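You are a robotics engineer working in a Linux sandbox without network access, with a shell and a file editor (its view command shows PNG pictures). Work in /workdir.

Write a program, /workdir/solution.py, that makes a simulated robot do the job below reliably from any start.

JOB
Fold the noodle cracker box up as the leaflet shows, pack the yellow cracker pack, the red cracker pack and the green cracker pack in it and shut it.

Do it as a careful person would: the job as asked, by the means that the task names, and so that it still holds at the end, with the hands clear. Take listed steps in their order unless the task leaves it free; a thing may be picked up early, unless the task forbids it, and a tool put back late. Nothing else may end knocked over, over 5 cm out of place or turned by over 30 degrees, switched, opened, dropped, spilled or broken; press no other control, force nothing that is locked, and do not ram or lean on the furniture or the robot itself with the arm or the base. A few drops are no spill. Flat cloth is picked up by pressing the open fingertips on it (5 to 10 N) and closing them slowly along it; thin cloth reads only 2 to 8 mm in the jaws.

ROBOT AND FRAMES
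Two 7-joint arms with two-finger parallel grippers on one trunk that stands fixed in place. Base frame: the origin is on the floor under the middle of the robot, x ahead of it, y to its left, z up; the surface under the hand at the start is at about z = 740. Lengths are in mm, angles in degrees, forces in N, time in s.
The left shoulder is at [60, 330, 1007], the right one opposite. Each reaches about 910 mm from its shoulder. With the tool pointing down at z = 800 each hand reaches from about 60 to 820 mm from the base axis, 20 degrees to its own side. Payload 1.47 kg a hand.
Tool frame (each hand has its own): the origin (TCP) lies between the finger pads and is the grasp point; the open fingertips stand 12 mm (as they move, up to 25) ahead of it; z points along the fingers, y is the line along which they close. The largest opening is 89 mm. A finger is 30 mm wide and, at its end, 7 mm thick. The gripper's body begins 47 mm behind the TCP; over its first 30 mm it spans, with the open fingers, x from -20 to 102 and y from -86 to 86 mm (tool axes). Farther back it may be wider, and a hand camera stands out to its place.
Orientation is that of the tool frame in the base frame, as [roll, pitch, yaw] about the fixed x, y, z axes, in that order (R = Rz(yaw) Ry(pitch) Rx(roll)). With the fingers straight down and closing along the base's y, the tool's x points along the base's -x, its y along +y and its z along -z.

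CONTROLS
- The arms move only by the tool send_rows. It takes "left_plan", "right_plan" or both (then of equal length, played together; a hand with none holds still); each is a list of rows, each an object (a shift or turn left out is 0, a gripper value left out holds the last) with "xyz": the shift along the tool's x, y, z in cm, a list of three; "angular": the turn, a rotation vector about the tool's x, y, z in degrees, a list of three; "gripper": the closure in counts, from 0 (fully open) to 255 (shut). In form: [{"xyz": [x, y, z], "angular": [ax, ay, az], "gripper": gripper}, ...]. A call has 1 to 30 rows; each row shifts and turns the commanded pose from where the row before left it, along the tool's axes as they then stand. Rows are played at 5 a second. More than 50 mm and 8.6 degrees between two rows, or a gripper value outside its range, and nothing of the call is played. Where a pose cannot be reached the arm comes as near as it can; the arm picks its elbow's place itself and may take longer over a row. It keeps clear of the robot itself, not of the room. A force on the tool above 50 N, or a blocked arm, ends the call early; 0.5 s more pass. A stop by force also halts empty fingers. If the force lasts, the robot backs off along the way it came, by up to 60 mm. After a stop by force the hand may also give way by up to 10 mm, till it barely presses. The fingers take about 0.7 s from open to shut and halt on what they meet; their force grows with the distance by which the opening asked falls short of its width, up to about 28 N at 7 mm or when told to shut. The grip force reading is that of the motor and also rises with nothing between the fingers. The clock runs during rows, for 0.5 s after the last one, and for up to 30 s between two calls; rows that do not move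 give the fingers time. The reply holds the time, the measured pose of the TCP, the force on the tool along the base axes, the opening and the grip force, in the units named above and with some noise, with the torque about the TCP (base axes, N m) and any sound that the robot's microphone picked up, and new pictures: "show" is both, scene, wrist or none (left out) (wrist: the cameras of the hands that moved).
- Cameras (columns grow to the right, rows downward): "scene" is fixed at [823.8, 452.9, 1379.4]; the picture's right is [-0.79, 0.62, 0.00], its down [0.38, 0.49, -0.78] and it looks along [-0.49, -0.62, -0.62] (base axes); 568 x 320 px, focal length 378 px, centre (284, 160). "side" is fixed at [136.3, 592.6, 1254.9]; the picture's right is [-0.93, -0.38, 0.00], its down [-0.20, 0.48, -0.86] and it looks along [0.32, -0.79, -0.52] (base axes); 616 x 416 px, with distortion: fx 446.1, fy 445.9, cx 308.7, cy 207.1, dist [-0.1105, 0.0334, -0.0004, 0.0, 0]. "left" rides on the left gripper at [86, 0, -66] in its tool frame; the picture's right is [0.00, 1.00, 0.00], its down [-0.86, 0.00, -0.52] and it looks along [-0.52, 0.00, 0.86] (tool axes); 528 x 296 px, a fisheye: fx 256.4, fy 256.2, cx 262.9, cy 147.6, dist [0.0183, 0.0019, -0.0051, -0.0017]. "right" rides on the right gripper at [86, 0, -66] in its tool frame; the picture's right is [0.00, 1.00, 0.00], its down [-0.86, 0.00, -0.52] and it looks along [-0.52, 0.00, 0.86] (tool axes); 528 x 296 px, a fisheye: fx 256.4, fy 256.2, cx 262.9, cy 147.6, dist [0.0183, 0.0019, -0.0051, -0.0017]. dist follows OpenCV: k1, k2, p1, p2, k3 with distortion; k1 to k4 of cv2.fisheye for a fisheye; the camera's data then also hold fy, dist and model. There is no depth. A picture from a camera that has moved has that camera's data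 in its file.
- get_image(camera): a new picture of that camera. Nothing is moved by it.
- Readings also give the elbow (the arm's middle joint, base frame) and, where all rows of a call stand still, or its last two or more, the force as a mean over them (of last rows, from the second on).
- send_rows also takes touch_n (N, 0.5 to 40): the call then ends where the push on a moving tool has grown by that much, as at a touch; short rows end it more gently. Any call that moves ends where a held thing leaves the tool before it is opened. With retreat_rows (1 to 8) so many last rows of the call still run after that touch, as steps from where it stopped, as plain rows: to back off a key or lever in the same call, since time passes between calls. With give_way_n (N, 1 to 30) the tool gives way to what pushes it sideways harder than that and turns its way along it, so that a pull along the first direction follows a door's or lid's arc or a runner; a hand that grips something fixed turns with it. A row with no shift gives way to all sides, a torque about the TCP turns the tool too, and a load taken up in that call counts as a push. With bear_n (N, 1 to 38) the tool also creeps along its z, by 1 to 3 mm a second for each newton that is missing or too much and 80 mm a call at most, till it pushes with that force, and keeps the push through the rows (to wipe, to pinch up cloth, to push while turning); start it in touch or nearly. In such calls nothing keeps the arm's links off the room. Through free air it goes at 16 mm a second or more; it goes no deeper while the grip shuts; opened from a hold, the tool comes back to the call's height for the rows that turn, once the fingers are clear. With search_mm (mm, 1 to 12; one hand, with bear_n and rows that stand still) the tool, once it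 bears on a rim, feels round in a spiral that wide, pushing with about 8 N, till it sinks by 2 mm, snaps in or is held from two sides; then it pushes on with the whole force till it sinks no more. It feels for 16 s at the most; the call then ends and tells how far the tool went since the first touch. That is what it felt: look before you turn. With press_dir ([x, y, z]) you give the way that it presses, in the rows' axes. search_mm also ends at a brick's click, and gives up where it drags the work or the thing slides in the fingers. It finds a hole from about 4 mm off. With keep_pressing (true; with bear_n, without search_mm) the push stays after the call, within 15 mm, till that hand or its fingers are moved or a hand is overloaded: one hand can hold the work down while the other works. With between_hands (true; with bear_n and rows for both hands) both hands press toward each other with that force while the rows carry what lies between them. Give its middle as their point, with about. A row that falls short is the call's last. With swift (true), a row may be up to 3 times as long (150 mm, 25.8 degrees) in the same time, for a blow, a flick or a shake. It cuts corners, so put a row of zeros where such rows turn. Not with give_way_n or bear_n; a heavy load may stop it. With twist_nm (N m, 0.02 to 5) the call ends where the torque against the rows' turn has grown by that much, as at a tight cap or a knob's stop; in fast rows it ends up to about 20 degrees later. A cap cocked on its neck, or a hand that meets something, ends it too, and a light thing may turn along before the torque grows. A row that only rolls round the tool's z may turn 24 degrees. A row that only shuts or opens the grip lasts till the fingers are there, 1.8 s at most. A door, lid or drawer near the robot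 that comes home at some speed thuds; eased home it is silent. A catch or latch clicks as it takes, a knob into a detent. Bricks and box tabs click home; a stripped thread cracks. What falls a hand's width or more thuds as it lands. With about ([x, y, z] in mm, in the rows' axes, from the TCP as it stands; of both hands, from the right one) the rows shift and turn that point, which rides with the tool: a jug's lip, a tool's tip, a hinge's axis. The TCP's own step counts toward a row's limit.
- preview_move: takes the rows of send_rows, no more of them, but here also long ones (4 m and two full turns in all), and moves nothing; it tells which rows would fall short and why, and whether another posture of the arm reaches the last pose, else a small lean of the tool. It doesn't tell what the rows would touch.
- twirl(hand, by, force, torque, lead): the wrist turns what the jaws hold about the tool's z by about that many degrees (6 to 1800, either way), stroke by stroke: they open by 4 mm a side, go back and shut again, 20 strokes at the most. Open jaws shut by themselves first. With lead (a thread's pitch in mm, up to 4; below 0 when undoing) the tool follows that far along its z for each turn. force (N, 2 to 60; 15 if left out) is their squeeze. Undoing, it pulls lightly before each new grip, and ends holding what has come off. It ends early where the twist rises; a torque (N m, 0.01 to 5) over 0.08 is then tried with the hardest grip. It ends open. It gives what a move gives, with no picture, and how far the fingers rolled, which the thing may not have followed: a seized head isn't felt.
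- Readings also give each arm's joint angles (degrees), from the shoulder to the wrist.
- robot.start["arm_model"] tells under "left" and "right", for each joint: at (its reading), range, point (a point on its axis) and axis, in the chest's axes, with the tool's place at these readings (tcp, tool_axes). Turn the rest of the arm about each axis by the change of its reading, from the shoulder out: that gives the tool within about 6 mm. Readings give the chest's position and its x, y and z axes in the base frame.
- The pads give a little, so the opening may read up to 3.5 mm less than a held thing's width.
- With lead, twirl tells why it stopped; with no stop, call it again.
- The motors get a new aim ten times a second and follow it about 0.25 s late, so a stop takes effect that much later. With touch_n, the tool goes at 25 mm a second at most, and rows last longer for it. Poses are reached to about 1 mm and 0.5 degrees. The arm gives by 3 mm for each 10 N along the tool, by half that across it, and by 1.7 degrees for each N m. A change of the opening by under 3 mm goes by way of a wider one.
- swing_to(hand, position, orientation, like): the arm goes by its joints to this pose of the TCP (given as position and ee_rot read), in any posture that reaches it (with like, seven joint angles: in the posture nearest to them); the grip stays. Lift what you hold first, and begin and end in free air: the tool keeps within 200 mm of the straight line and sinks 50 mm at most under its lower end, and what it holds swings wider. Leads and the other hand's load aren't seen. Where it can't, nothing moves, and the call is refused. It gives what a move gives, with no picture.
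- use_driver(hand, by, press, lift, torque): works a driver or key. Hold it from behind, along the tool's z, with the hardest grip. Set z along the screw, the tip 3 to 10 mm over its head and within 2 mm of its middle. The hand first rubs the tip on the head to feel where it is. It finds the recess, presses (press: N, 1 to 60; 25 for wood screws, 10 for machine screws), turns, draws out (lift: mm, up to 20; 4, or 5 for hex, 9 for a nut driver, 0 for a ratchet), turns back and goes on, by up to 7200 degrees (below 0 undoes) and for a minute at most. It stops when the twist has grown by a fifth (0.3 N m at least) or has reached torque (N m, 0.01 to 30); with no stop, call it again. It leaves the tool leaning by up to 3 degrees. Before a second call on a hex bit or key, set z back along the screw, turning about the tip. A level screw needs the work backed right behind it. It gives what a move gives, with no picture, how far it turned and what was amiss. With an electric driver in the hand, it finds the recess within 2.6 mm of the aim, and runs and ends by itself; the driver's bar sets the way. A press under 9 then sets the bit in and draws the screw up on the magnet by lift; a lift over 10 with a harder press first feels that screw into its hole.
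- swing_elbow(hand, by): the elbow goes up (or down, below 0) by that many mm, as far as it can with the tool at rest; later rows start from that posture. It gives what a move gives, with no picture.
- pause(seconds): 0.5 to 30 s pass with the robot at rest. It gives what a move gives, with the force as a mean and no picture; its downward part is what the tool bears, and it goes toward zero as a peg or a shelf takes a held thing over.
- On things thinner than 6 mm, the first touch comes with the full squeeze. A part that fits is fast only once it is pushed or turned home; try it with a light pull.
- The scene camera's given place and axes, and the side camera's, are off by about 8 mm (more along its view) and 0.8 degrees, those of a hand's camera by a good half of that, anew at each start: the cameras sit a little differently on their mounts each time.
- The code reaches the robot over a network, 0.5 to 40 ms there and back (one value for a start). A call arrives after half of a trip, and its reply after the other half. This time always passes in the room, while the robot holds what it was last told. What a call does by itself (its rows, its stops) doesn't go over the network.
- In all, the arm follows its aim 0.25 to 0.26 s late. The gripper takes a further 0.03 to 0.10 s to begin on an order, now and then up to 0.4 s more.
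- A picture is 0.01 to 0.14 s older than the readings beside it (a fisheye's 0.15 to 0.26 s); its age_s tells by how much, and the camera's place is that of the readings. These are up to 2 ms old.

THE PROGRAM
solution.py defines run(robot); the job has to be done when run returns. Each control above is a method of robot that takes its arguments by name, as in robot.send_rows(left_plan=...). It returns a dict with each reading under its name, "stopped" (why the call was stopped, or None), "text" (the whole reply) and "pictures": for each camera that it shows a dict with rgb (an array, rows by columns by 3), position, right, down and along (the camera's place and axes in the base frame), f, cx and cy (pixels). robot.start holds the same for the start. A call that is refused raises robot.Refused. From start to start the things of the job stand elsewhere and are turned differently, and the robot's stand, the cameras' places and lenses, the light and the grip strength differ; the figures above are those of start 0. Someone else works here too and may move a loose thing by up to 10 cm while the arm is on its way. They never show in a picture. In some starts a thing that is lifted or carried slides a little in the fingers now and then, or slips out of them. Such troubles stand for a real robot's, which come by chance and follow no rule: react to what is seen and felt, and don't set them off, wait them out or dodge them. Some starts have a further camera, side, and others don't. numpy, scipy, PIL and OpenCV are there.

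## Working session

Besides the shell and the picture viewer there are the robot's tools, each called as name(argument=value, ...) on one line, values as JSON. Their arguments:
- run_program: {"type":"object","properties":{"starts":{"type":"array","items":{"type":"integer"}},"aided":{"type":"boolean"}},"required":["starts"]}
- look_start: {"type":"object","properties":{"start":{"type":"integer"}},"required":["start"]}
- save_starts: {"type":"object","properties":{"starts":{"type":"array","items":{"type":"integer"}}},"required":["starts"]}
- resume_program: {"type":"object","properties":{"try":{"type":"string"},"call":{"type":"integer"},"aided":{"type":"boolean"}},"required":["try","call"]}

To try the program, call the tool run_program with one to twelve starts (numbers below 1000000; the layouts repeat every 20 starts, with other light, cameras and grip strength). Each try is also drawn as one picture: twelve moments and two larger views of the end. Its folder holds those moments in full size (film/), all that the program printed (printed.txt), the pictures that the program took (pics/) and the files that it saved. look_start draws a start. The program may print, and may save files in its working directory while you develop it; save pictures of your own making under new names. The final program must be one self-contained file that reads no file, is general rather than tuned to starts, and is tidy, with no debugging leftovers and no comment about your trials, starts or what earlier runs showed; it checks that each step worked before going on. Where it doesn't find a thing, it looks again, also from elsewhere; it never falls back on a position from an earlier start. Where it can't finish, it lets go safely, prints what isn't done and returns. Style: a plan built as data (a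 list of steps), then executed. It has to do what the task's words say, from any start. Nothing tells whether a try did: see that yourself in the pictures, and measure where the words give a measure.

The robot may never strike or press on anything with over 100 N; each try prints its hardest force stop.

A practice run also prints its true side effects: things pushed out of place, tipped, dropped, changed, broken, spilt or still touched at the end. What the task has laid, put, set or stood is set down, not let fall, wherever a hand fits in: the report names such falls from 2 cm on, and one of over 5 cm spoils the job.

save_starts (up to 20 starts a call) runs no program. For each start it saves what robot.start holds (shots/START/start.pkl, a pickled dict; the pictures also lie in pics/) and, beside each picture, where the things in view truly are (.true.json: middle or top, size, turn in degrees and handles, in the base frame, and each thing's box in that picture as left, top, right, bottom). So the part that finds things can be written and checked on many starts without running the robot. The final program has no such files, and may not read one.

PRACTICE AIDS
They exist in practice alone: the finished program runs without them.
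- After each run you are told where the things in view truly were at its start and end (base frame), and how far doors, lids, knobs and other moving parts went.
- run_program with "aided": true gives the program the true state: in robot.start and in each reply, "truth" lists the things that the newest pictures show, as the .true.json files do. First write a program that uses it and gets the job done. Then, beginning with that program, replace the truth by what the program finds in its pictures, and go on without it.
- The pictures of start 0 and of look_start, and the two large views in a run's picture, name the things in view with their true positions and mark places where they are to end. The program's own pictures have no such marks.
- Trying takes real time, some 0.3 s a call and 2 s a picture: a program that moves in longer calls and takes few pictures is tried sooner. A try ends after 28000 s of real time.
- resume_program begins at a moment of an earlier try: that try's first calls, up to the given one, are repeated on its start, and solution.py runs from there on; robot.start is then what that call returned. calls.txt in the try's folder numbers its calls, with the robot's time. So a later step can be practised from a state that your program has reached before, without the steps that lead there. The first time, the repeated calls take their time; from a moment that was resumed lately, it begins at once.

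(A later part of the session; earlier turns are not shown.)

```bash
cd /workdir; sed -n 331,800p src/f_job.py
```

```text
                break
            check(tries < 3, f'the {name} does not come up')
            self.folds[name] = angle = hinge.pry()
            self.hold_down(lift.hold, lookout)
        self.loose.add(name)
        hinge.stand_up(angle)
        hinge.fold_over()
        ears = [ear for ear, panel in PANELS.items() if panel.parent == name]
        if ears:
            hinge.lean_out()
        hinge.leave()
        self.folds[name] = lift.rest
        self.folds.update(dict.fromkeys(ears, -35))
        self.loose.update(ears)
        self.look(hinge.hand, lookout, name)
        self.check_fold(name, lift.least)

    def fold_ear(self, name):
        """One finger backs the side wall while the other sweeps the ear round and squeezes it."""
        sign, end = side_of(name), PANELS[name].out
        hand, lookout = 'left' if end[1] > 0 else 'right', down(sign * 105, end[1] * 140, 125, 0, 60)
        if hand == 'left':
            self.hold_down(FLOOR_HOLD, lookout)
        else:
            self.pinch_front()
            self.look(hand, lookout)
        side, backing = PANELS[name].parent, vec(sign * SIDE_X, 0, CARD / 2) + end * (EAR_Y - 25)

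        def pose(angle, width, height, gap=0, upright=False):
            wall, tilt = (91, 0) if upright else (np.clip(self.folds[side], 80, 92), 4)
            up, inward = vec(sign * cos(wall), 0, sin(wall)), vec(-sign * sin(wall), 0, cos(wall))
            pad = backing - inward * (2 + gap + 15 * cos(angle)) + up * height
            across = end * cos(angle) + (inward * cos(tilt) + up * sin(tilt)) * sin(angle)
            return Pose(pad + across * width / 2,
                        ori(sign * end[1] * angle, (sign * (90 - wall + tilt), 0)), width)

        self.arms.reach(hand, pose(-50, 58, 85, 5), pose(-50, 58, 60, 5))
        self.loose.add(name)
        swept = self.arms.go(hand, pose(-50, 58, 12, 5), pose(-25, 56, 10, 3), pose(0, 57, 8),
                             pose(20, 58, 8), pose(45, 56, 8), pose(70, 44, 14), step=12, touch=8)
        check(swept, f'the {name} jams')
        self.arms.go(hand, pose(90, 14, 20, -1, True), step=12, settle=3)
        self.arms.go(hand, pose(90, 18, 40, 1, True), pose(90, 18, 85, 1, True), step=20)
        self.folds.update({name: 88, side: max(self.folds[side], 89)})
        self.look(hand, lookout, name)
        self.check_fold(name, 72)

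    def raise_front_wall(self):
        """Pull the front wall up by the inner wall, which stands on it like a handle."""
        lookout = down(20, 150, 125, 0, 60)
        self.hold_down(FLOOR_HOLD, lookout)

        def pose(angle, width):
            lean, radius = angle / 3, INNER_Y - FRONT_Y
            return down(0, FRONT_Y + radius * cos(angle) - 18 * sin(lean),
                        CARD / 2 + radius * sin(angle) + 18 * cos(lean), 0, width, (0, -lean))

        self.arms.reach('left', down(0, 150, 75, 0, 60), down(0, 148, 19.5, 0, 60), step=20)
        self.arms.go('left', pose(0, 30), pose(0, 0), step=4, settle=2)
        check(self.arms.width('left') > 1.5, 'the inner wall is not in the fingers')
        self.arms.go('left', *[pose(angle, 0) for angle in (10, 20, 30, 40, 50, 60, 45, 30)],
                     pose(30, 70), step=8, settle=2)
        self.folds.update({'front wall': 24, 'inner wall': 67})
        self.look('left', lookout, 'front wall')
        self.check_fold('front wall', 12)

    def square_side(self, name):
        """Push a side wall upright, so that the inner wall can pass over its ear."""
        out = X * side_of(name)

        def pose(reach, height):
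            return pad_pose(out * (SIDE_X + reach) + (0, 40, height), ori(90, 3 * out[:2]), 60, -out)

        self.arms.travel('left', pose(22, 90), self.headroom)
        self.arms.go('left', pose(22, 34), pose(4, 34), pose(-2, 34), step=12, settle=2)
        self.arms.go('left', pose(15, 34), pose(15, 90), step=20)

    def roll_inner_wall(self):
        """The outer finger holds the front wall up; the inner one takes the inner wall round."""
        arms, angle, radius = self.arms, self.folds['front wall'], INNER_Y - FRONT_Y
        behind = FRONT_Y + radius * cos(angle) + 10
        low = min(radius * sin(angle) - 6, 36)
        arms.travel('left', front_pad(behind + 2, 75, 3, 70), self.headroom)
        arms.reach('left', front_pad(behind, low, 3, 70), step=15)
        way = [front_pad(FRONT_Y + radius * cos(t), radius * sin(t) - 9, 3, 70)
               for t in (28, 36, 44, 52) if t > angle]
        arms.go('left', *way, front_pad(min(108, behind), 37, 3, 70), front_pad(90.5, 36, 3, 70),
                front_pad(91.5, 36, 52, 70), step=8)
        for height, lean, width in ((36.3, 49, 46.5), (39.4, 40, 40.8), (39.9, 28, 37.5), (36.7, 16, 34.2),
                                    (31, 6, 30.9), (26, 0, 27.5), (21, 0, 22), (18, 0, 17), (17, 0, 13.4)):
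            arms.go('left', front_pad(89, height, lean, width), step=4, sweep=5)
            check(arms.force('left')[2] < 22, 'the inner wall jams on an ear')
        arms.go('left', front_pad(89, 16, 0, 10), front_pad(83, 16, 0, 0), settle=3)
        for height in (11, 10, 9, 8):
            arms.go('left', front_pad(83, height, 0, 0), step=2, settle=8)
            if arms.width('left') < 13:
                return
        raise Trouble('the inner wall does not close on the ears')

    def press_tabs_home(self):
        """The right hand presses the wall top flat while the left one guides the inner wall."""
        arms, self.holding = self.arms, None
        arms.rise('right', 35)
        arms.rise('right', 95)
        arms.resync('left')
        guide = arms.aimed('left')
        thumb = down(-66, guide.tip[1] + 2.5, 56.5, 90, 0, (-18, 6))
        arms.go('right', down(-40, -110, 100, -90), down(-80, -90, 100, 90))
        arms.reach('right', shifted(thumb, (-14, -45, 22)), shifted(thumb, Z * 7))
        arms.go('right', thumb, step=3)
        arms.heard, depth = '', 0

        def press(width):
            nonlocal depth
            depth += np.clip((42 - np.linalg.norm(arms.force('right'))) / 5, -1, 3)
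            arms.move({'left': [at_height(guide, max(guide.tip[2] - 0.8 * depth, 4))._replace(width=width)],
                       'right': [shifted(thumb, vec(-0.2, -0.3, -1) * depth)]}, step=2, settle=1)

        for width in [7.5] * 8 + [0] * 3 + [7.5] * 2:
            press(width)
            if 'click' in arms.heard:
                break
        for _ in range(3):
            press(13)
        arms.pause(2)
        arms.go('right', thumb, shifted(thumb, (-10, -45, 6)), down(-80, -110, 100, 90), step=20)
        return 'click' in arms.heard

    def lock_front_wall(self):
        lookout = down(20, 150, 125, 0, 60)
        self.hold_down(FLOOR_HOLD, lookout, 'front wall')
        for name in ('near side', 'far side'):
            if self.seen[name] < 88:
                self.square_side(name)
        unlocked = {**self.folds, 'front wall': 52, 'wall top': 25, 'inner wall': 80}, set(self.loose)
        try:
            self.roll_inner_wall()
            clicked = self.press_tabs_home()
            self.let_go()
            self.folds.update(LOCKED_FRONT)
            self.loose -= set(LOCKED_FRONT)
            self.look('left', lookout, 'front wall')
            check(self.folds['front wall'] > (70 if clicked else 78), 'the tabs are not in their slots')
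        except Trouble:
            self.folds, self.loose = unlocked
            raise
        self.folds.update(LOCKED_FRONT)
        self.loose -= set(LOCKED_FRONT)
        self.locked = True

    def make_room_for_lid(self):
        self.arms.travel('left', self.in_base(*PACK_LOOKOUTS[1]), 250, settle=1)
        view = self.view('left')
        for colour in PACK_COLOURS:
            self.see_pack(view, colour, 120)
        self.set_station(WORK_X + 7, np.clip(self.free_y(124), -140, -50))

    def raise_back_wall(self):
        """Swing the back wall up and crease the lid, holding them by the near wing."""
        arms = self.arms
        self.pinch_front(52, 25)
        self.look('right', down(-105, -190, 130 if self.headroom < 200 else 230, 90, 70))

        def pose(back_wall, lid, width):
            tip = on_lid(back_wall, lid, 75, 16) - X * (LID_X + 8 * (width > 50))
            return Pose(tip, ori(90, (0, back_wall + lid - 35)), width)

        start = self.folds['back wall'], self.folds['lid']
        above = shifted(pose(*start, 70), on_lid(*start, 75, 70) - on_lid(*start, 75, 16))
        for goal in (above._replace(axes=ori(90, (0, sum(start) - 18))), above, pose(*start, 70)):
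            arms.go('right', goal, step=20)
            arms.raise_elbow('right', 20)
        arms.reach('right', pose(*start, 70))
        arms.go('right', pose(*start, 30), pose(*start, 0), step=3, settle=3)
        check(arms.width('right') > 1.5, 'the wing is not in the fingers')
        self.headroom = 240
        self.loose.update(('back wall', 'lid'))
        way = [pose(angle, start[1] * (90 - angle) / 90, 0) for angle in range(10, 91, 10) if angle > start[0]]
        arms.go('right', *way, step=12, settle=5)
        self.folds.update(OPEN_LID)
        arms.go('right', *[pose(angle, 92 - angle, 0) for angle in (80, 70, 60, 50, 42, 36)],
                step=10, settle=10)
        arms.go('right', pose(42, 46, 0), pose(47, 30, 0), step=12)
        arms.go('right', pose(47, 30, 30), pose(47, 30, 70), step=5, settle=2)
        self.withdraw('left')
        arms.go('right', shifted(pose(47, 30, 70), (0, 45, 25)))
        self.let_go()
        self.look('right', LID_LOOKOUT, 'lid')
        check(self.slope() > 42, 'the lid does not stay up')

    def over_pack(self, colour, height, width):
        """The left hand above a pack, its camera as nearly toward the box as the wrist allows."""
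        pack = self.packs[colour]
        middle = outward('left', down(*pack.origin, 0))
        camera = min((c for c in (pack.heading, pack.heading + 180) if abs(wrap(c - middle)) < 160),
                     key=lambda c: abs(wrap(c + 100)))
        return self.arms.from_base(down(*pack.origin + Z * height, camera, width))

    def look_at_packs(self, colours):
        """The places of these packs in the box, as x, y and turn."""
        self.arms.travel('left', down(0, PACK_Y, 125, -90, 70), 110, settle=1)
        view, places = self.view('left'), []
        for colour in colours:
            check(self.see_pack(view, colour, 60), f'the {colour} pack does not lie in the box')
            x, y, _ = self.arms.frame.from_base(self.packs[colour].origin)
            places.append((x, y, wrap(self.packs[colour].heading - self.arms.frame.heading - 90, 180)))
        return places

    def pick_pack(self, colour, grip):
        """Take a pack with the fingertips this high up its sides; gives the pose it was taken in."""
        arms, height = self.arms, 135
        for _ in range(6):
            expected = self.packs[colour]
            arms.travel('left', self.over_pack(colour, height, 62), 60, settle=1)
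            if not self.see_pack(self.view('left'), colour, 120):
                self.search_packs([colour])
            if np.linalg.norm(self.packs[colour].origin - expected.origin) > 25:
                height = 135
            elif height > 60:
                height = 55
            else:
                break
        arms.reach('left', self.over_pack(colour, 31, 62))
        self.lower('left', self.over_pack(colour, 14, 62), f'the fingers do not fit over the {colour} pack', 6)
        arms.grip('left', 55)
        arms.go('left', self.over_pack(colour, grip, 55), touch=6)
        arms.grip('left', 44, settle=4)
        pose = arms.aimed('left')
        if not 47 < arms.width('left') < 56:
            arms.grip('left', 70)
            raise Trouble(f'the {colour} pack is not in the fingers')
        return pose

    def set_down(self, pose):
        """Lower what the left hand holds till it lies, and let go of it."""
        arms = self.arms
        if not arms.go('left', shifted(pose, Z * 6), touch=8, carrying=True):
            check(arms.actual('left').tip[2] < pose.tip[2] + 14, 'the pack does not go in')
        arms.go('left', shifted(pose, -Z), step=2, touch=4, carrying=True)
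        arms.grip('left', 57, settle=3)
        arms.rise('left', 70)

    def carry_pack(self, colour, taken, slot):
        """Carry the pack low, lift it over the wall, and see how it lies in the fingers."""
        arms = self.arms
        over, way = shifted(slot, Z * 53), [shifted(taken, Z * 27)]
        if taken.tip[1] > 215:
            part = (taken.tip[1] - 190) / (taken.tip[1] - slot.tip[1])
            way.append(over._replace(tip=way[0].tip + (slot.tip - taken.tip) * (part, part, 0)))
        arms.go('left', *way, at_height(way[-1], over.tip[2]), over, step=25, settle=1, carrying=True)
        check(arms.width('left') > 47, f'the {colour} pack has slipped out')
        arms.resync('left')
        expected = Frame(*arms.frame.to_base((slot.tip[0], PACK_Y, CARD + 53)), arms.frame.heading + 90)
        place, share = fit_pack(self.view('left'), colour, expected)
        if share > 0.6:
            slid = arms.frame.from_base(place.origin)[1] - PACK_Y
            slot = shifted(slot, -Y * slid)
        arms.go('left', at_height(slot, over.tip[2]), carrying=True)
        self.set_down(slot)

    def put_pack(self, colour, x):
        arms = self.arms
        self.clear_hands()
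        self.look('left', down(30, 110, 135, 0, 62))
        taken = self.pick_pack(colour, 11 if x == 0 else 7)
        grip = arms.to_base(taken).tip[2] - self.packs[colour].origin[2]
        try:
            self.carry_pack(colour, taken, down(x, PACK_Y, CARD + grip, -90, 44))
        except Trouble:
            if arms.width('left') > 47:
                arms.rise('left', taken.tip[2] + 62)
                arms.reach('left', at_height(taken, arms.aimed('left').tip[2]))
                self.set_down(taken)
            raise
        self.packs[colour] = Frame(*arms.frame.to_base((x, PACK_Y, CARD)), arms.frame.heading + 90)
        (at_x, at_y, turned), = self.look_at_packs([colour])
        check(abs(at_x - x) < 9 and abs(at_y - PACK_Y) < 7 and abs(turned) < 7,
              f'the {colour} pack lies askew')

    def spread_packs(self, *colours):
        """Open the fingers between two packs, to make room for the third."""
        arms = self.arms
        self.look('left', down(30, 110, 135, 0, 62))
        places = self.look_at_packs(colours)
        pose = down(np.mean([x for x, _, _ in places]), PACK_Y, 17, -90)
        arms.reach('left', at_height(pose, 60), at_height(pose, 30))
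        self.lower('left', pose, 'the fingers do not fit between the packs')
        arms.go('left', *[down(0, PACK_Y, 17, -90, width) for width in (20, 35, 45, 54, 62)], settle=3)
        places = self.look_at_packs(colours)
        check(all(abs(x) > 60 for x, _, _ in places), 'the packs are not far enough apart')

    def gather_packs(self, *colours):
        """Press the open fingertips on the outer packs and draw them in, out of the way of the wings."""
        self.look('left', down(30, 110, 135, 0, 62))
        places = self.look_at_packs(colours)
        pose = down(np.mean([x for x, _, _ in places]), PACK_Y, CARD + PACK[2] + 3, -90, 88)
        self.arms.reach('left', at_height(pose, 60))
        self.lower('left', pose, 'the packs do not lie flat')
        self.arms.close_pressing('left', 8, (84, 80, 76, 72, 68, 64, 60))
        places = self.look_at_packs(colours)
        check(all(abs(x) < 66 for x, _, _ in places), 'a pack lies in the way of a wing')

    def bring_box_forward(self):
        self.set_station(*SHUTTING_PLACE)

    def tuck_wings(self):
        """Both hands squeeze the wings in, and take the lid down by them."""
        arms, start = self.arms, (self.folds['back wall'], self.folds['lid'])

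        def both(*stages, **options):
            ways = {hand: [] for hand in HANDS}
            for back_wall, lid, x, inside, shift in stages:
                for hand, sign in zip(HANDS, (1, -1)):
                    lean = np.interp(back_wall + lid, (60, 110), (5, 13))
                    beside = vec(sign * (x + 14.5 * cos(lean)), 0, -14.5 * sin(lean))
                    tip = on_lid(back_wall, lid, 125, inside) + beside + shift
                    ways[hand].append(Pose(tip, ori(180, (sign * lean, 0)), 0))
            arms.move(ways, **options)

        ahead = on_lid(*start, 125, 18)[1] + 60
        arms.travel('left', down(100, 60, self.headroom, 0), self.headroom)
        arms.travel('left', down(140, ahead + 10, 205, 180), 205)
        both((*start, 135, 18, (0, 55, 20)), settle=1)
        arms.resync(*HANDS)
        both((*start, 131, 18, 0), step=20)
        both((*start, 117, 18, 0), (*start, 107, 21, 0), (*start, 94.5, 23, 0), step=5, settle=2)
        check(arms.force('left')[0] > 2.5 and arms.force('right')[0] < -2.5, 'the wings are not between the hands')
        both(*[(back_wall, lid, 94.5, 23, Y * lead) for back_wall, lid, lead in (
            (42, 38, 0), (48, 50, 0), (57, 51, 2), (65, 52, 6), (74, 53, 12), (82, 54, 18),
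            (90, 56, 22), (90, 64, 22), (90, 71, 22), (90, 78, 22)) if back_wall + lid > sum(start)], step=6)
        both((90, 78, 102, 23, Y * 22), (90, 78, 125, 23, (0, 22, 5)), (90, 78, 130, 23, (0, 22, 60)), step=10)
        arms.frame = arms.frame.moved(*arms.frame.axes @ Y * 18, 0)
        self.folds.update({'back wall': 90, 'lid': 80, 'near wing': 89, 'far wing': 89,
                           'near back ear': 90, 'far back ear': 90})
        self.loose = {'back wall', 'lid'}
        arms.travel('left', down(100, 135, 200, 180), 200)

    def shut_lid(self):
        arms = self.arms
        self.clear_hands()
        self.look('right', LID_LOOKOUT, 'lid')
        if self.slope() < 110:
            self.tuck_wings()
            self.look('right', TOP_LOOKOUT, 'lid')
        check(self.slope() > 130, 'the wings have not gone in')
        way = [down(-20, *on_lid(90, lid, 130, 0.3)[1:], 180)
               for lid in np.linspace(min(self.slope() - 102, 68), 90, 4)]
        arms.travel('right', way[0], self.headroom)
        check(arms.go('right', *way, step=5, settle=5, touch=20) or arms.actual('right').tip[2] < 53,
              'something keeps the lid from shutting')
        self.folds.update({'back wall': 90, 'lid': 90})
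        self.look('right', TOP_LOOKOUT, 'lid')
        check(self.slope() > 174, 'the lid stands ajar')

    def firm_front_wall(self):
        """Press the wall top flat once more, since the fingers have held the box by it."""
        pose = down(0, FRONT_Y - 1, 57, 0)
        self.clear_hands()
        self.arms.reach('left', at_height(pose, 110), pose, step=20)
        self.arms.keep_pressing('left', 38)
        self.arms.pause(8)
        self.let_go()

    def see_shut(self):
        self.look('left', down(70, 60, 150, 0, 70), 'far wing')
        self.clear_hands()
        self.look('right', TOP_LOOKOUT, 'near wing', 'lid')
        if self.slope() < 174:
            self.shut_lid()
        for name in ('near wing', 'far wing'):
            self.check_fold(name, 75)
```

```bash
cd /workdir; cat src/c_vision.py; cat dev/wrap.py; cat mk.sh l.sh; cat dev/sub.py
```

```text
# --------------------------------------------------------------- seeing

LEAST_STEP = 0.12   # the contrast of an edge
PLAY = 2.5          # how far a fold may be off its usual angle
BOARD_COLOUR = vec(1.11, 1, 0.82)   # red, green and blue of the board in white light


class View:
    """A hand camera's picture; mount is the error of the camera's place (shift, turn), if known."""

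    def __init__(self, hand, picture, blobs, mount):
        self.hand, self.picture, self.blobs = hand, picture, blobs
        self.rgb = np.asarray(picture['rgb'], np.float32)
        self.pale = cv2.GaussianBlur(self.rgb[..., 1], (0, 0), 0.7)
        self.gains = np.ones(3)
        self.calibrated = mount is not None
        self.set_mount(mount if self.calibrated else np.zeros(6))

    def set_mount(self, mount):
        axes = np.array([self.picture[key] for key in ('right', 'down', 'along')], float).T
        self.eye = np.asarray(self.picture['position'], float) + axes @ mount[:3]
        self.axes = axes @ turn(mount[3:])

    def project(self, points):
        p = self.picture
        local = (points - self.eye) @ self.axes
        radius = np.hypot(local[..., 0], local[..., 1]) + 1e-9
        angle = np.arctan2(radius, local[..., 2])
        bent = angle * (1 + sum(k * angle ** (2 * i + 2) for i, k in enumerate(p['dist'])))
        scale = np.where(angle < 1.35, bent, 10) / radius
        return local[..., :2] * scale[..., None] * (p['f'], p['fy']) + (p['cx'], p['cy'])

    def shows(self, points):
        """Which points lie in the picture and are not hidden by a hand."""
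        pixels = self.project(points)
        height, width = self.pale.shape
        seen = np.all((pixels > 5) & (pixels < (width - 6, height - 6)), axis=-1)
        seen &= np.linalg.norm(pixels - (width / 2, height / 2), axis=-1) < 0.51 * width
        rays = points - self.eye
        length = np.linalg.norm(rays, axis=-1)
        for centre, radius in self.blobs:
            along = np.clip(rays @ (centre - self.eye) / length, 0, length)
            nearest = self.eye + rays * (along / length)[..., None]
            seen &= np.linalg.norm(nearest - centre, axis=-1) > radius
        return seen

    @staticmethod
    def read(image, pixels):
        if not pixels.size:
            return np.zeros(pixels.shape[:-1])
        pixels = pixels.astype(np.float32)
        return cv2.remap(image, pixels[..., 0], pixels[..., 1], cv2.INTER_LINEAR,
                         borderMode=cv2.BORDER_REPLICATE)

    def from_above(self, image, middle, reach, cell):
        """The image laid on the level plane through middle, and where it is valid."""
        steps = np.arange(-reach, reach + cell / 2, cell)
        points = middle + steps[None, :, None] * X + steps[:, None, None] * Y
        return self.read(image, self.project(points)), self.shows(points)

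    def find_steps(self, image, pixels, normals, reach):
        """Along each normal, the offset and the contrast of the best step from high to low."""
        offsets = np.arange(-reach - 2, reach + 2.1, 0.5)
        values = self.read(image, pixels[:, None] + normals[:, None] * offsets[None, :, None])
        drop = values[:, :-4] - values[:, 4:]
        offsets = offsets[2:-2]
        peak = (drop[:, 1:-1] >= drop[:, :-2]) & (drop[:, 1:-1] > drop[:, 2:])
        contrast = drop[:, 1:-1] / (values[:, 1:-5] + 10)
        score = np.where(peak, contrast, 0) * np.exp(-0.5 * (offsets[1:-1] / (reach + 1)) ** 2)
        rows, best = np.arange(len(pixels)), score.argmax(axis=1)
        before, at, after = (drop[rows, best + i] for i in range(3))
        fine = 0.25 * (before - after) / np.minimum(before - 2 * at + after, -1e-6)
        found = np.where(peak[rows, best], contrast[rows, best], 0)
        return offsets[best + 1] + np.clip(fine, -0.25, 0.25), found


def solve(residuals, values, spread, scale):
    """Robust least squares from these values; spread tells how far each may be off zero."""
    for _ in range(3):
        errors = residuals(values)
        slopes = np.array([(residuals(values + step) - errors) / 0.01
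                           for step in np.eye(len(values)) * 0.01]).T
        weights = 0.3 / (1 + (errors / scale) ** 2) ** 2
        normal = slopes.T @ (slopes * weights[:, None]) + np.diag(1 / spread ** 2)
        values = values - np.linalg.solve(normal, slopes.T @ (errors * weights) + values / spread ** 2)
    return values


def on_panels(placed, numbers, points):
    axes, offsets = (np.array(column)[numbers] for column in zip(*placed.values()))
    return np.einsum('nij,nj->ni', axes, points) + offsets


Edges = namedtuple('Edges', 'panels local pixels normals offsets found outer')


def match_edges(view, frame, folds, reach):
    """Look for the box's borders in the picture, within reach pixels of where they should be.

    Gives each one's panel, its place on that panel, its pixel and the normal there, how far along
    that normal a step lies, whether one was found, and whether it is part of the box's outline.
    A face in the light is paler than the table; one in the shade or before board may be darker.
    """
    placed, eye = place_panels(folds), frame.from_base(view.eye)
    axes = np.array([a for a, _ in placed.values()])[EDGE_PANEL]
    middle = on_panels(placed, EDGE_PANEL, EDGE_POINT)
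    distance = np.linalg.norm(eye - middle, axis=1)
    to_eye = np.einsum('nji,nj->ni', axes, unit(eye - middle))
    across = unit(np.cross(EDGE_TANGENT, to_eye))
    slant = np.sum(across * EDGE_NORMAL, axis=1)
    across *= np.sign(slant)[:, None]
    face = EDGE_POINT + np.where(EDGE_CUT[:, None], Z * np.sign(to_eye[:, 2:]), across) * CARD / 2
    rim = EDGE_POINT + np.where(EDGE_CUT[:, None], Z * np.sign(across[:, 2:]), across) * CARD / 2

    def depth_beside(local, pixels):
        beside = local + across * distance[:, None] * pixels / view.picture['f']
        return (board_depth(placed, eye, on_panels(placed, EDGE_PANEL, beside)) - 1) * distance

    def pixels_of(local):
        return view.project(frame.to_base(on_panels(placed, EDGE_PANEL, local)))

    behind = np.minimum(depth_beside(rim, 0.5), depth_beside(rim, 2.5))
    inside = depth_beside(face, -2.5)
    usable = (behind > 6) & (inside < 12) & ~(EDGE_CUT & ((inside < -12) | (abs(slant) < 0.15)))
    usable &= view.shows(frame.to_base(middle))
    pixels = pixels_of(EDGE_POINT)
    along = pixels_of(EDGE_POINT + EDGE_TANGENT) - pixels
    normals = unit(along)[:, ::-1] * (1, -1)
    normals *= np.sign(np.sum(normals * (pixels_of(EDGE_POINT + across) - pixels), axis=1))[:, None]
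    covered = np.cumsum(np.linalg.norm(along, axis=1) * EDGE_SPACING * usable)
    usable &= np.diff(covered // 4, prepend=-1) > 0

    outer, normals = np.isinf(behind[usable]), normals[usable]
    lit = outer & (axes[:, 2, 2] * np.sign(to_eye[:, 2]) > 0.5)[usable]
    falls = view.find_steps(view.pale, pixels_of(face)[usable], normals, reach)
    rises = view.find_steps(view.pale, pixels_of(rim)[usable], -normals, reach)
    strength = [contrast * np.exp(-0.5 * (offsets / (reach + 1)) ** 2) for offsets, contrast in (falls, rises)]
    rising = np.where(lit, 0, strength[1]) > strength[0]
    local = np.where(rising[:, None], rim[usable], face[usable])
    pixels = view.project(frame.to_base(on_panels(placed, EDGE_PANEL[usable], local)))
    return Edges(EDGE_PANEL[usable], local, pixels, normals, np.where(rising, -rises[0], falls[0]),
                 np.where(rising, rises[1], falls[1]) > LEAST_STEP, outer)


Fit = namedtuple('Fit', 'frame folds share count')


def fit_box(views, frame, folds, play, mounts=None, reaches=(12, 7, 4, 2.5, 2.5)):
    """Fit the box's place, the folds that have play and, if given, the cameras' mounts."""
    hands = sorted({view.hand for view in views}) if mounts else []
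    spread = np.r_[30, 30, 8, list(play.values()), [4, 4, 4, 0.5, 0.5, 0.5] * len(hands)]
    values, known = np.zeros(len(spread)), 3 + len(play)

    def changed(values):
        for view in views if hands else ():
            view.set_mount(values[known:].reshape(-1, 6)[hands.index(view.hand)])
        return (frame.moved(*values[:2], 0, values[2]),
                {**folds, **{name: folds[name] + v for name, v in zip(play, values[3:])}})

    def residuals(values):
        new_frame, new_folds = changed(values)
        placed, errors = place_panels(new_folds), []
        for view, edges in zip(views, matches):
            pixels = view.project(new_frame.to_base(on_panels(placed, edges.panels, edges.local)))
            errors.append(np.sum((pixels - edges.pixels) * edges.normals, axis=1) - edges.offsets)
        return np.concatenate(errors)[found]

    for reach in reaches:
        now = changed(values)
        matches = [match_edges(view, *now, reach) for view in views]
        found = np.concatenate([edges.found for edges in matches])
        outer = np.concatenate([edges.outer for edges in matches])
        if found.sum() < 20:
            return Fit(frame, folds, 0, 0)
        values = solve(residuals, values, spread, 0.6 * reach)
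    if mounts:
        mounts.update(zip(hands, values[known:].reshape(-1, 6)))
    count = np.sum(abs(residuals(values)) < 1.5)
    return Fit(*changed(values), count / np.sum(outer | found), count)


def slopes_of(image, blur):
    image = cv2.GaussianBlur(image, (0, 0), blur)
    return cv2.Sobel(image, cv2.CV_32F, 1, 0) / 8, cv2.Sobel(image, cv2.CV_32F, 0, 1) / 8


def search_box(view, frame, folds, reach, headings):
    """The likeliest place of the box within reach of frame, by its outline on the table."""
    cell, half = 4, 360
    plane = frame.origin + Z * CARD
    image, valid = view.from_above(np.log(view.pale + 10), plane, reach + half, cell)
    gx, gy = slopes_of(image, 1)
    gain = cv2.erode(valid.astype(np.float32), np.ones((5, 5))) / (np.hypot(gx, gy) + 0.08)
    gx, gy = gx * gain, gy * gain
    placed, best = place_panels(folds), (-np.inf, frame)
    for heading in headings:
        turned = frame.moved(0, 0, 0, heading)
        shape = np.zeros((2 * half // cell + 1,) * 2, np.float32)
        for name, (axes, offset) in placed.items():
            rays = turned.to_base(BORDERS[name][0] @ axes.T + offset) - view.eye
            shadow = view.eye + rays * ((plane[2] - view.eye[2]) / np.minimum(rays[:, 2:], -20))
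            cv2.fillConvexPoly(shape, np.int32(np.round((shadow - plane + half)[:, :2] / cell)), 1)
        sx, sy = slopes_of(shape, 1.5)
        score = (cv2.matchTemplate(gx, sx, cv2.TM_CCORR) + cv2.matchTemplate(gy, sy, cv2.TM_CCORR))
        _, top, _, (column, row) = cv2.minMaxLoc(score)
        if top > best[0]:
            best = top, turned.moved(column * cell - reach, row * cell - reach, 0, 0)
    return best[1]


def support(view, frame, folds):
    """How well the picture bears out the box at these folds; no step in it counts twice."""
    edges = match_edges(view, frame, folds, 3)
    steps = (edges.pixels + edges.normals * edges.offsets[:, None])[edges.found]
    crowd = np.sum(np.linalg.norm(steps[:, None] - steps, axis=-1) < 3.5, axis=1)
    gain = (1 - (edges.offsets[edges.found] / 2.2) ** 2) / crowd
    return gain.sum() - np.where(edges.outer, 0.7, 0.2)[~edges.found].sum()


def other_folds(name):
    """The angles that a fold may have; the lid takes the back wall and the wings along."""
    if name != 'lid':
        return [{name: angle} for angle in range(-40 if name.endswith(' ear') else 0,
                                                 93 if name == 'front wall' else 110, 4)]
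    guesses = []
    for slope in range(0, 181, 2):
        back_wall = np.interp(slope, (0, 53, 84, 108, 146), (0, 33, 45, 57, 90))
        wing = 52 if slope < 146 else 89
        guesses.append({'back wall': back_wall, 'lid': slope - back_wall, 'near wing': wing, 'far wing': wing})
    return guesses


def measure_box(view, frame, folds, loose, unsure):
    """Fit the box near frame, or wherever it has gone, with its loose folds.

    The folds named in unsure get another angle if the picture clearly speaks for it.
    """
    play, mounts = dict.fromkeys(loose, PLAY), None if view.calibrated else {view.hand: None}

    def merit(fit):
        return support(view, fit.frame, fit.folds)

    def fit_from(start, folds):
        fit = fit_box([view], start, folds, play, mounts)
        if view.calibrated:
            fit = max(fit, fit_box([view], start, folds, play, reaches=(4, 2.5, 2.5)), key=merit)
        for name in unsure if fit.share else ():
            guess = max(other_folds(name), key=lambda guess: support(view, fit.frame, {**fit.folds, **guess}))
            if max(abs(angle - folds[fold]) for fold, angle in guess.items()) > 3:
                other = fit_box([view], fit.frame, {**folds, **guess}, play, reaches=(6, 4, 2.5))
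                fit = other if merit(other) > merit(fit) + 8 else fit
        return fit

    def fit_anywhere(folds):
        return fit_from(search_box(view, frame, folds, 140, range(-42, 43, 6)), folds)

    def refolded(fit):
        return any(abs(fit.folds[name] - folds[name]) > 8 for name in unsure)

    fit = fit_from(frame, folds)
    if fit.share < 0.8 or refolded(fit):
        fit = max(fit, fit_anywhere(folds), key=merit)
    if refolded(fit):
        changed = {fold: fit.folds[fold] for name in unsure for fold in other_folds(name)[0]}
        fit = max(fit, fit_anywhere({**folds, **changed}), key=merit)
    return fit


def board_colours(view, frame):
    """The flat blank's colours in the picture, where it is not burnt out; green counts as 1."""
    points = frame.to_base([[(x, y, CARD) for x in range(-90, 91, 10)] for y in range(-290, 180, 10)])
    colours = view.read(view.rgb, view.project(points))[view.shows(points)]
    colours = colours[(colours.max(axis=1) < 245) & (colours[:, 1] > 60)]
    return colours / colours[:, 1:2]


def tint(view, colour):
    """How strongly each pixel has a pack's colour: above 0 on the pack, below 0 on wood and board."""
    red, green, blue = cv2.split(cv2.GaussianBlur(view.rgb * np.float32(view.gains), (0, 0), 0.7))
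    excess, neutral = {
        'yellow': (np.minimum(green, np.minimum(3 * green - 1.5 * red, 4 * red - 3.3 * green)) - blue, 0.12),
        'red': (red - 1.5 * np.maximum(green, blue) + 0.5 * blue, 0.14),
        'green': (green - np.maximum(red, 0.8 * blue), 0.01),
    }[colour]
    return np.clip((excess / (red + green + blue + 20) - neutral) * 1000, -70, 200)


def fit_pack(view, colour, frame):
    """Fit a pack that lies flat to its outline; gives its place and the share that fits."""
    image, share = tint(view, colour), 0
    for reach in (7, 4, 2.5, 2.5):
        eye, points, outs = frame.from_base(view.eye), [], []
        for out, half, along, length in ((X, PACK[0] / 2, Y, PACK[1]), (Y, PACK[1] / 2, X, PACK[0])):
            for sign in (1, -1):
                height = 0 if sign * eye @ out > half else PACK[2]
                for s in np.linspace(-0.42, 0.42, 16):
                    points.append(sign * half * out + s * length * along + height * Z)
                    outs.append(sign * out)
        seen = view.shows(frame.to_base(points))
        if seen.sum() < 22:
            return frame, 0
        points, outs = np.array(points)[seen], np.array(outs)[seen]
        pixels = view.project(frame.to_base(points))
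        normals = unit(view.project(frame.to_base(points + np.cross(outs, Z))) - pixels)[:, ::-1] * (1, -1)
        normals *= np.sign(np.sum(normals * (view.project(frame.to_base(points + outs)) - pixels),
                                  axis=1))[:, None]
        offsets, contrast = view.find_steps(image + 170, pixels, normals, reach)
        targets = pixels + normals * np.where(contrast > 0.08, offsets, 50)[:, None]

        def residuals(values):
            moved = frame.moved(*values[:2], 0, values[2]).to_base(points + outs * values[3])
            return np.sum((view.project(moved) - targets) * normals, axis=1)

        values = solve(residuals, np.zeros(4), vec(20, 20, 10, 1), 0.7 * reach)
        share = np.mean(abs(residuals(values)) < 1.8)
        frame = frame.moved(*values[:2], 0, values[2])
    return frame, share


def find_pack(view, colour, middle, reach):
    """The place of a pack that lies within reach of middle, or None."""
    cell, half = 3, 78
    image, valid = view.from_above(tint(view, colour), middle + Z * PACK[2] * 0.6, reach + half, cell)
    image = np.clip(cv2.dilate(image, np.ones((2, 2))), 0, 50) / 50 * valid.astype(np.float32)
    steps, headings, scores = np.arange(-half, half + 1, cell), range(0, 180, 6), []
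    for heading in headings:
        along = abs(steps[None] * cos(heading) + steps[:, None] * sin(heading))
        across = abs(steps[:, None] * cos(heading) - steps[None] * sin(heading))
        outside = np.maximum(along - PACK[0] / 2, across - PACK[1] / 2)
        tray = (outside < 0) & (np.hypot(along - 36, across) > 20)
        ring = (outside > 5) & (outside < 14)
        shape = np.float32(tray / tray.sum() - ring / ring.sum())
        scores.append(cv2.matchTemplate(image, shape, cv2.TM_CCORR))
    score, best = np.max(scores, axis=0), np.argmax(scores, axis=0)
    for _ in range(4):
        _, top, _, (column, row) = cv2.minMaxLoc(score)
        if top < 0.25:
            break
        place = middle + (column * cell - reach, row * cell - reach, 0)
        frame, share = fit_pack(view, colour, Frame(*place, headings[best[row, column]]))
        if share > 0.75:
            return frame
        cv2.circle(score, (column, row), 15, 0, -1)
    return None


# ======================= development wrapper =======================
import pickle, sys, traceback, time
np.set_printoptions(suppress=True, precision=1, linewidth=250)
_LOG = open('log.txt', 'a')
def say(*a): _LOG.write(' '.join(map(str, a)) + '\n'); _LOG.flush()
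_TN = {'right side':'near side','left side':'far side','right front ear':'near front ear','left front ear':'far front ear','front wall':'front wall','wall top':'wall top','inner wall':'inner wall','right back ear':'near back ear','left back ear':'far back ear','back wall':'back wall','lid':'lid','right lid wing':'near wing','left lid wing':'far wing','lid flap':'flap'}
_SH = dict(zip(_TN.values(), 'NS FS NFE FFE FW WT IW NBE FBE BW LID NW FWG FL'.split()))
class _D: n = 0; clock = 0; folds = {}; fresh = set(); frame = None; packs = {}; tilt = 0; views = []; job = None; states = {}; hist = []
def _take(rep):
    _D.clock = rep.get('clock', _D.clock); _D.fresh = set()
    for t in rep.get('truth') or []:
        n = t['name'].replace('noodle cracker box ', '')
        if n in _TN and 'now' in t: _D.folds[_TN[n]] = t['now']; _D.fresh.add(_TN[n])
        if t['name'] == 'noodle cracker box': _D.frame = Frame(*t['centre'][:2], 740, t['yaw'] % 360 - 180); _D.tilt = t['tilt']
        if t['name'].endswith('cracker pack'): _D.packs[t['name'].split()[0]] = (Frame(*t['centre'][:2], t['centre'][2] - 10, t['yaw']), t['tilt'])
def _where():
    f = [s for s in traceback.extract_stack() if s.name not in ('move','go','reach','call','rise','grip','travel','pause','_where','send','<lambda>','both','view','_view','_find_box','press')]
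    return f"{f[-1].name[:11]}:{f[-1].lineno}"
def _truth(a):
    if not _D.frame: return ''
    return f" box{a.frame.from_base(_D.frame.origin)[:2]}{wrap(_D.frame.heading - a.frame.heading):.0f}" + (f"/{_D.tilt}" if _D.tilt else '') + ' ' + ' '.join(f"{_SH[k]}{'=' if k in _D.fresh else '?'}{_D.folds[k]:.0f}" for k in _SH if abs(_D.folds.get(k, 0)) > 0.6 and not (_D.job.locked and k in LOCKED_FRONT and k != 'wall top'))
_call = Arms.call
def call(self, control, **kw):
    _call(self, control, **kw); _D.n += 1; r = self.reply; _take(r)
    hs = [h for h in HANDS if h + '_plan' in kw or kw.get('hand') == h] or HANDS
    line = f"{_D.n:3d} {_D.clock:4.0f} {_where():16s}" + ''.join(f" {h[0].upper()}{self.actual(h).tip} F{self.force(h)} w{self.width(h):.0f}" for h in hs) + _truth(self)
    for h in hs:
        q = np.array(r[h + '_joint angles']); m = np.minimum(q - [-175,-116,-175,-3,-175,-95,-175], [175,118,175,181,175,178,175] - q)
        if m.min() < 4: line += f' {h[0]}j{m.argmin() + 1}={q[m.argmin()]}'
        if control == 'swing_elbow' or (q[1] < -44 and abs(q[2]) < 90) or abs(q[5]) < 9: line += f' {h[0]}q{q[:6].round().astype(int)}'
    for k in r:
        if 'out of reach' in k and control != 'swing_elbow': line += ' REACH ' + k[:5] + str(r[k])[:90]
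    if r.get('stopped'): line += ' STOP' + r['stopped'][10:70]
    if r.get('heard'): line += ' HEARD ' + r['heard']
    if r['right_elbow'][1] < -490 or r['left_elbow'][1] > 520: line += f" ELBOW {r['left_elbow'][1]:.0f} {r['right_elbow'][1]:.0f}"
    if control == 'swing_elbow' and 'ELBOW' not in line: return
    say(line)
Arms.call = call
_view0 = Arms.view
class _R:
    def __init__(s, r): s.r = r; s.start = r.start; s.Refused = r.Refused
    def __getattr__(s, k): return getattr(s.r, k)
    def get_image(s, **kw):
        rep = s.r.get_image(**kw); _D.n += 1; _take(rep); return rep
def _view(self, hand, mount):
    v = _view0(self, hand, mount); j = _D.job
    p = dict(v.picture); p['rgb'] = cv2.imencode('.png', np.asarray(p['rgb']))[1]
    T = lambda f: f and (*f.origin, f.heading)
    _D.views.append(dict(n=_D.n, where=_where(), hand=hand, picture=p, blobs=v.blobs, mount=mount, frame=T(self.frame), folds=dict(j.folds), loose=sorted(j.loose), tframe=T(_D.frame), tfolds=dict(_D.folds), fresh=set(_D.fresh), tpacks={c: (T(f), t) for c, (f, t) in _D.packs.items()}, packs={c: T(f) for c, f in j.packs.items()}))
    return v
Arms.view = _view
_measure = measure_box
def measure_box(view, frame, folds, loose, unsure):
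    t0 = time.time(); fit = _measure(view, frame, folds, loose, unsure); _D.views[-1]['unsure'] = unsure
    try: return _judge(view, frame, fit, loose, unsure, t0)
    except Exception: say('!! wrapper', traceback.format_exc()); return fit
def _judge(view, frame, fit, loose, unsure, t0):
    line = f"  V{len(_D.views) - 1} {view.hand[0]} share {fit.share:.2f} n{fit.count} {time.time() - t0:.1f}s"
    bad = False
    if _D.frame:
        e = _D.frame.from_base(fit.frame.origin)[:2]; a = wrap(fit.frame.heading - _D.frame.heading); line += f" err{e}{a:.1f}"
        bad = np.abs(e).max() > (5 if view.calibrated else 14) or abs(a) > 2.5 or fit.share <= 0.5
    for name in loose:
        if name in unsure or name in ('back wall', 'lid') or (name.endswith(' side') and 'front wall' in unsure):
            t = _D.folds.get(name) if name in _D.fresh else None
            off = t is not None and abs(t - fit.folds[name]) > (12 if name == 'inner wall' else 7); bad |= off
            line += f" {_SH[name]}{'*' * (name in unsure)}{fit.folds[name]:.0f}" + (f"({t:.0f})" if t is not None else '') + '!' * bool(off)
    say(line + ' BAD' * bool(bad))
    if bad and CRUTCH:
        return Fit(Frame(*_D.frame.origin[:2], frame.origin[2], _D.frame.heading), {**fit.folds, **{k: _D.folds[k] for k in _D.fresh}}, 1, 100)
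    return fit
_fit_pack = fit_pack; _depth = [0]
_find_pack = find_pack
def _pack_line(tag, colour, f, extra=''):
    t = _D.packs.get(colour)
    say(f"  V{len(_D.views) - 1} {tag} {colour} " + ('none' if not f else f"at{_D.job.arms.frame.from_base(f.origin)}" + (f" err{t[0].from_base(f.origin)}{wrap(f.heading - t[0].heading, 180):.1f} tilt{t[1]}" if t else '')) + extra)
def find_pack(view, colour, middle, reach):
    _depth[0] += 1; f = _find_pack(view, colour, middle, reach); _depth[0] -= 1
    if not f or reach > 200: _pack_line('find', colour, f)
    return f
def fit_pack(view, colour, frame):
    f, s = _fit_pack(view, colour, frame)
    if not _depth[0]: _pack_line('fit', colour, f, f' share {s:.2f}')
    return f, s
def _state(j):
    T = lambda f: f and (*f.origin, f.heading)
    return dict(mounts=j.mounts, folds=dict(j.folds), loose=set(j.loose), station=T(j.station), holding=j.holding and tuple(j.holding) if isinstance(j.holding, tuple) else j.holding, locked=j.locked, headroom=j.headroom, packs={c: T(f) for c, f in j.packs.items()}, frame=T(j.arms.frame), aim={h: tuple(p) for h, p in j.arms.aim.items()}, pos=j.arms.reply['left_position'], q=j.arms.reply['right_joint angles'], n=_D.n, tfolds=dict(_D.folds))
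def _restore(j, s):
    F = lambda t: t and Frame(*t)
    j.mounts, j.folds, j.loose, j.station, j.locked, j.headroom = s['mounts'], s['folds'], s['loose'], F(s['station']), s['locked'], s['headroom']
    j.holding = Hold(*s['holding']) if isinstance(s['holding'], tuple) else s['holding']
    j.packs = {c: F(t) for c, t in s['packs'].items()}; j.arms.frame = F(s['frame']); j.arms.aim = {h: Pose(*p) for h, p in s['aim'].items()}; _D.n = s['n']; _D.folds.update(s['tfolds'])
def _save(): pickle.dump(dict(views=_D.views, states=_D.states), open('log.pkl', 'wb'))
_init = Job.__init__
def _job_init(self, robot):
    _init(self, _R(robot)); _D.job = self; _take(robot.start)
    if robot.start['clock'] > 1:
        import glob
        best = min(((np.abs(np.subtract(s['pos'], robot.start['left_position'])).sum() + np.abs(np.subtract(s['q'], robot.start['right_joint angles'])).sum(), k, i, s)
                    for i, f in enumerate(sorted(glob.glob(f'/workdir/runs/{RESUME}*/log.pkl'))) for k, s in pickle.load(open(f, 'rb'))['states'].items() if abs(s['clock'] - robot.start['clock']) < 8), key=lambda t: t[:3])
        _restore(self, best[3]); _take(robot.start); say('resumed at step', best[1], 'mismatch', best[0])
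        PLAN[:] = [s for s in PLAN if _ALL.index(s) >= best[1]]
Job.__init__ = _job_init
_ALL = list(PLAN); PLAN[:] = PLAN[:LAST + 1]
_attempt = attempt
def attempt(job, goal, *rest):
    k = [s[0] for s in _ALL].index(goal); _D.states[k] = dict(_state(job), clock=_D.clock); _save()
    say(f"## {k} {goal} call {_D.n} t {_D.clock:.0f} frame {job.arms.frame.origin} {job.arms.frame.heading:.1f}" + _truth(job.arms))
    return _attempt(job, goal, *rest)
_print = print
def print(*a): say('!!', *a)
_run = run
def run(robot):
    try: _run(robot)
    except Exception: say('!! CRASH', traceback.format_exc())
    try:
        j = _D.job; _D.states[LAST + 1] = dict(_state(j), clock=_D.clock); _save()
        say('## end', f'{_D.clock:.0f}', _truth(j.arms), {c: (j.arms.frame.from_base(f.origin), t) for c, (f, t) in _D.packs.items()}, 'mounts', j.mounts)
    except Exception: say('!! CRASH', traceback.format_exc())
#!/bin/bash
# ./mk.sh            final build;   ./mk.sh dev CRUTCH LAST ATTEMPTS [RESUME]
cd /workdir; python3 - "$@" <<'P'
import sys,glob
s='\n'.join(open(f).read().rstrip('\n')+'\n' for f in sorted(glob.glob('src/*.py')))
a=sys.argv[1:]
if a: s+=f"\nCRUTCH, LAST, ATTEMPTS, RESUME = {a[1]}, {a[2]}, {a[3]}, '{a[4] if len(a)>4 else ''}'\n"+open('dev/wrap.py').read()
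open('solution.py','w').write(s); compile(s,'solution.py','exec'); print(len(s.splitlines()),'lines')
P
#!/bin/bash
# ./l.sh RUN_startS STEP [DROP-regex] : log of one step
awk -v k="$2" '/^## /{on=($2==k)} on' runs/$1/log.txt | sed -E "s/ (${3:-ZZZ})[=?]-?[0-9]+//g; s/  +/ /g; s/\[ /[/g" | cut -c1-${W:-170}
H='/workdir/src/e_hinge.py'; J='/workdir/src/f_job.py'; A='/workdir/src/d_arms.py'; C='/workdir/src/c_vision.py'; P='/workdir/src/g_plan.py'; M='/workdir/src/b_model.py'; W='/workdir/dev/wrap.py'
def sub(p,a,b):
    s=open(p).read(); assert s.count(a)>=1,(p,a); open(p,'w').write(s.replace(a,b))
def body(p,name,new):
    import re
    s=open(p).read(); m=re.search(r'^( *)def '+name+r'\(.*?(?=^\1(?:def |# ----|@)|^(?:def|class|# ---)|\Z)',s,re.S|re.M); assert m,name
    old=m.group(0); tail=old[len(old.rstrip('\n')):]
    open(p,'w').write(s.replace(old,new.strip('\n')+tail if new else ''))
```

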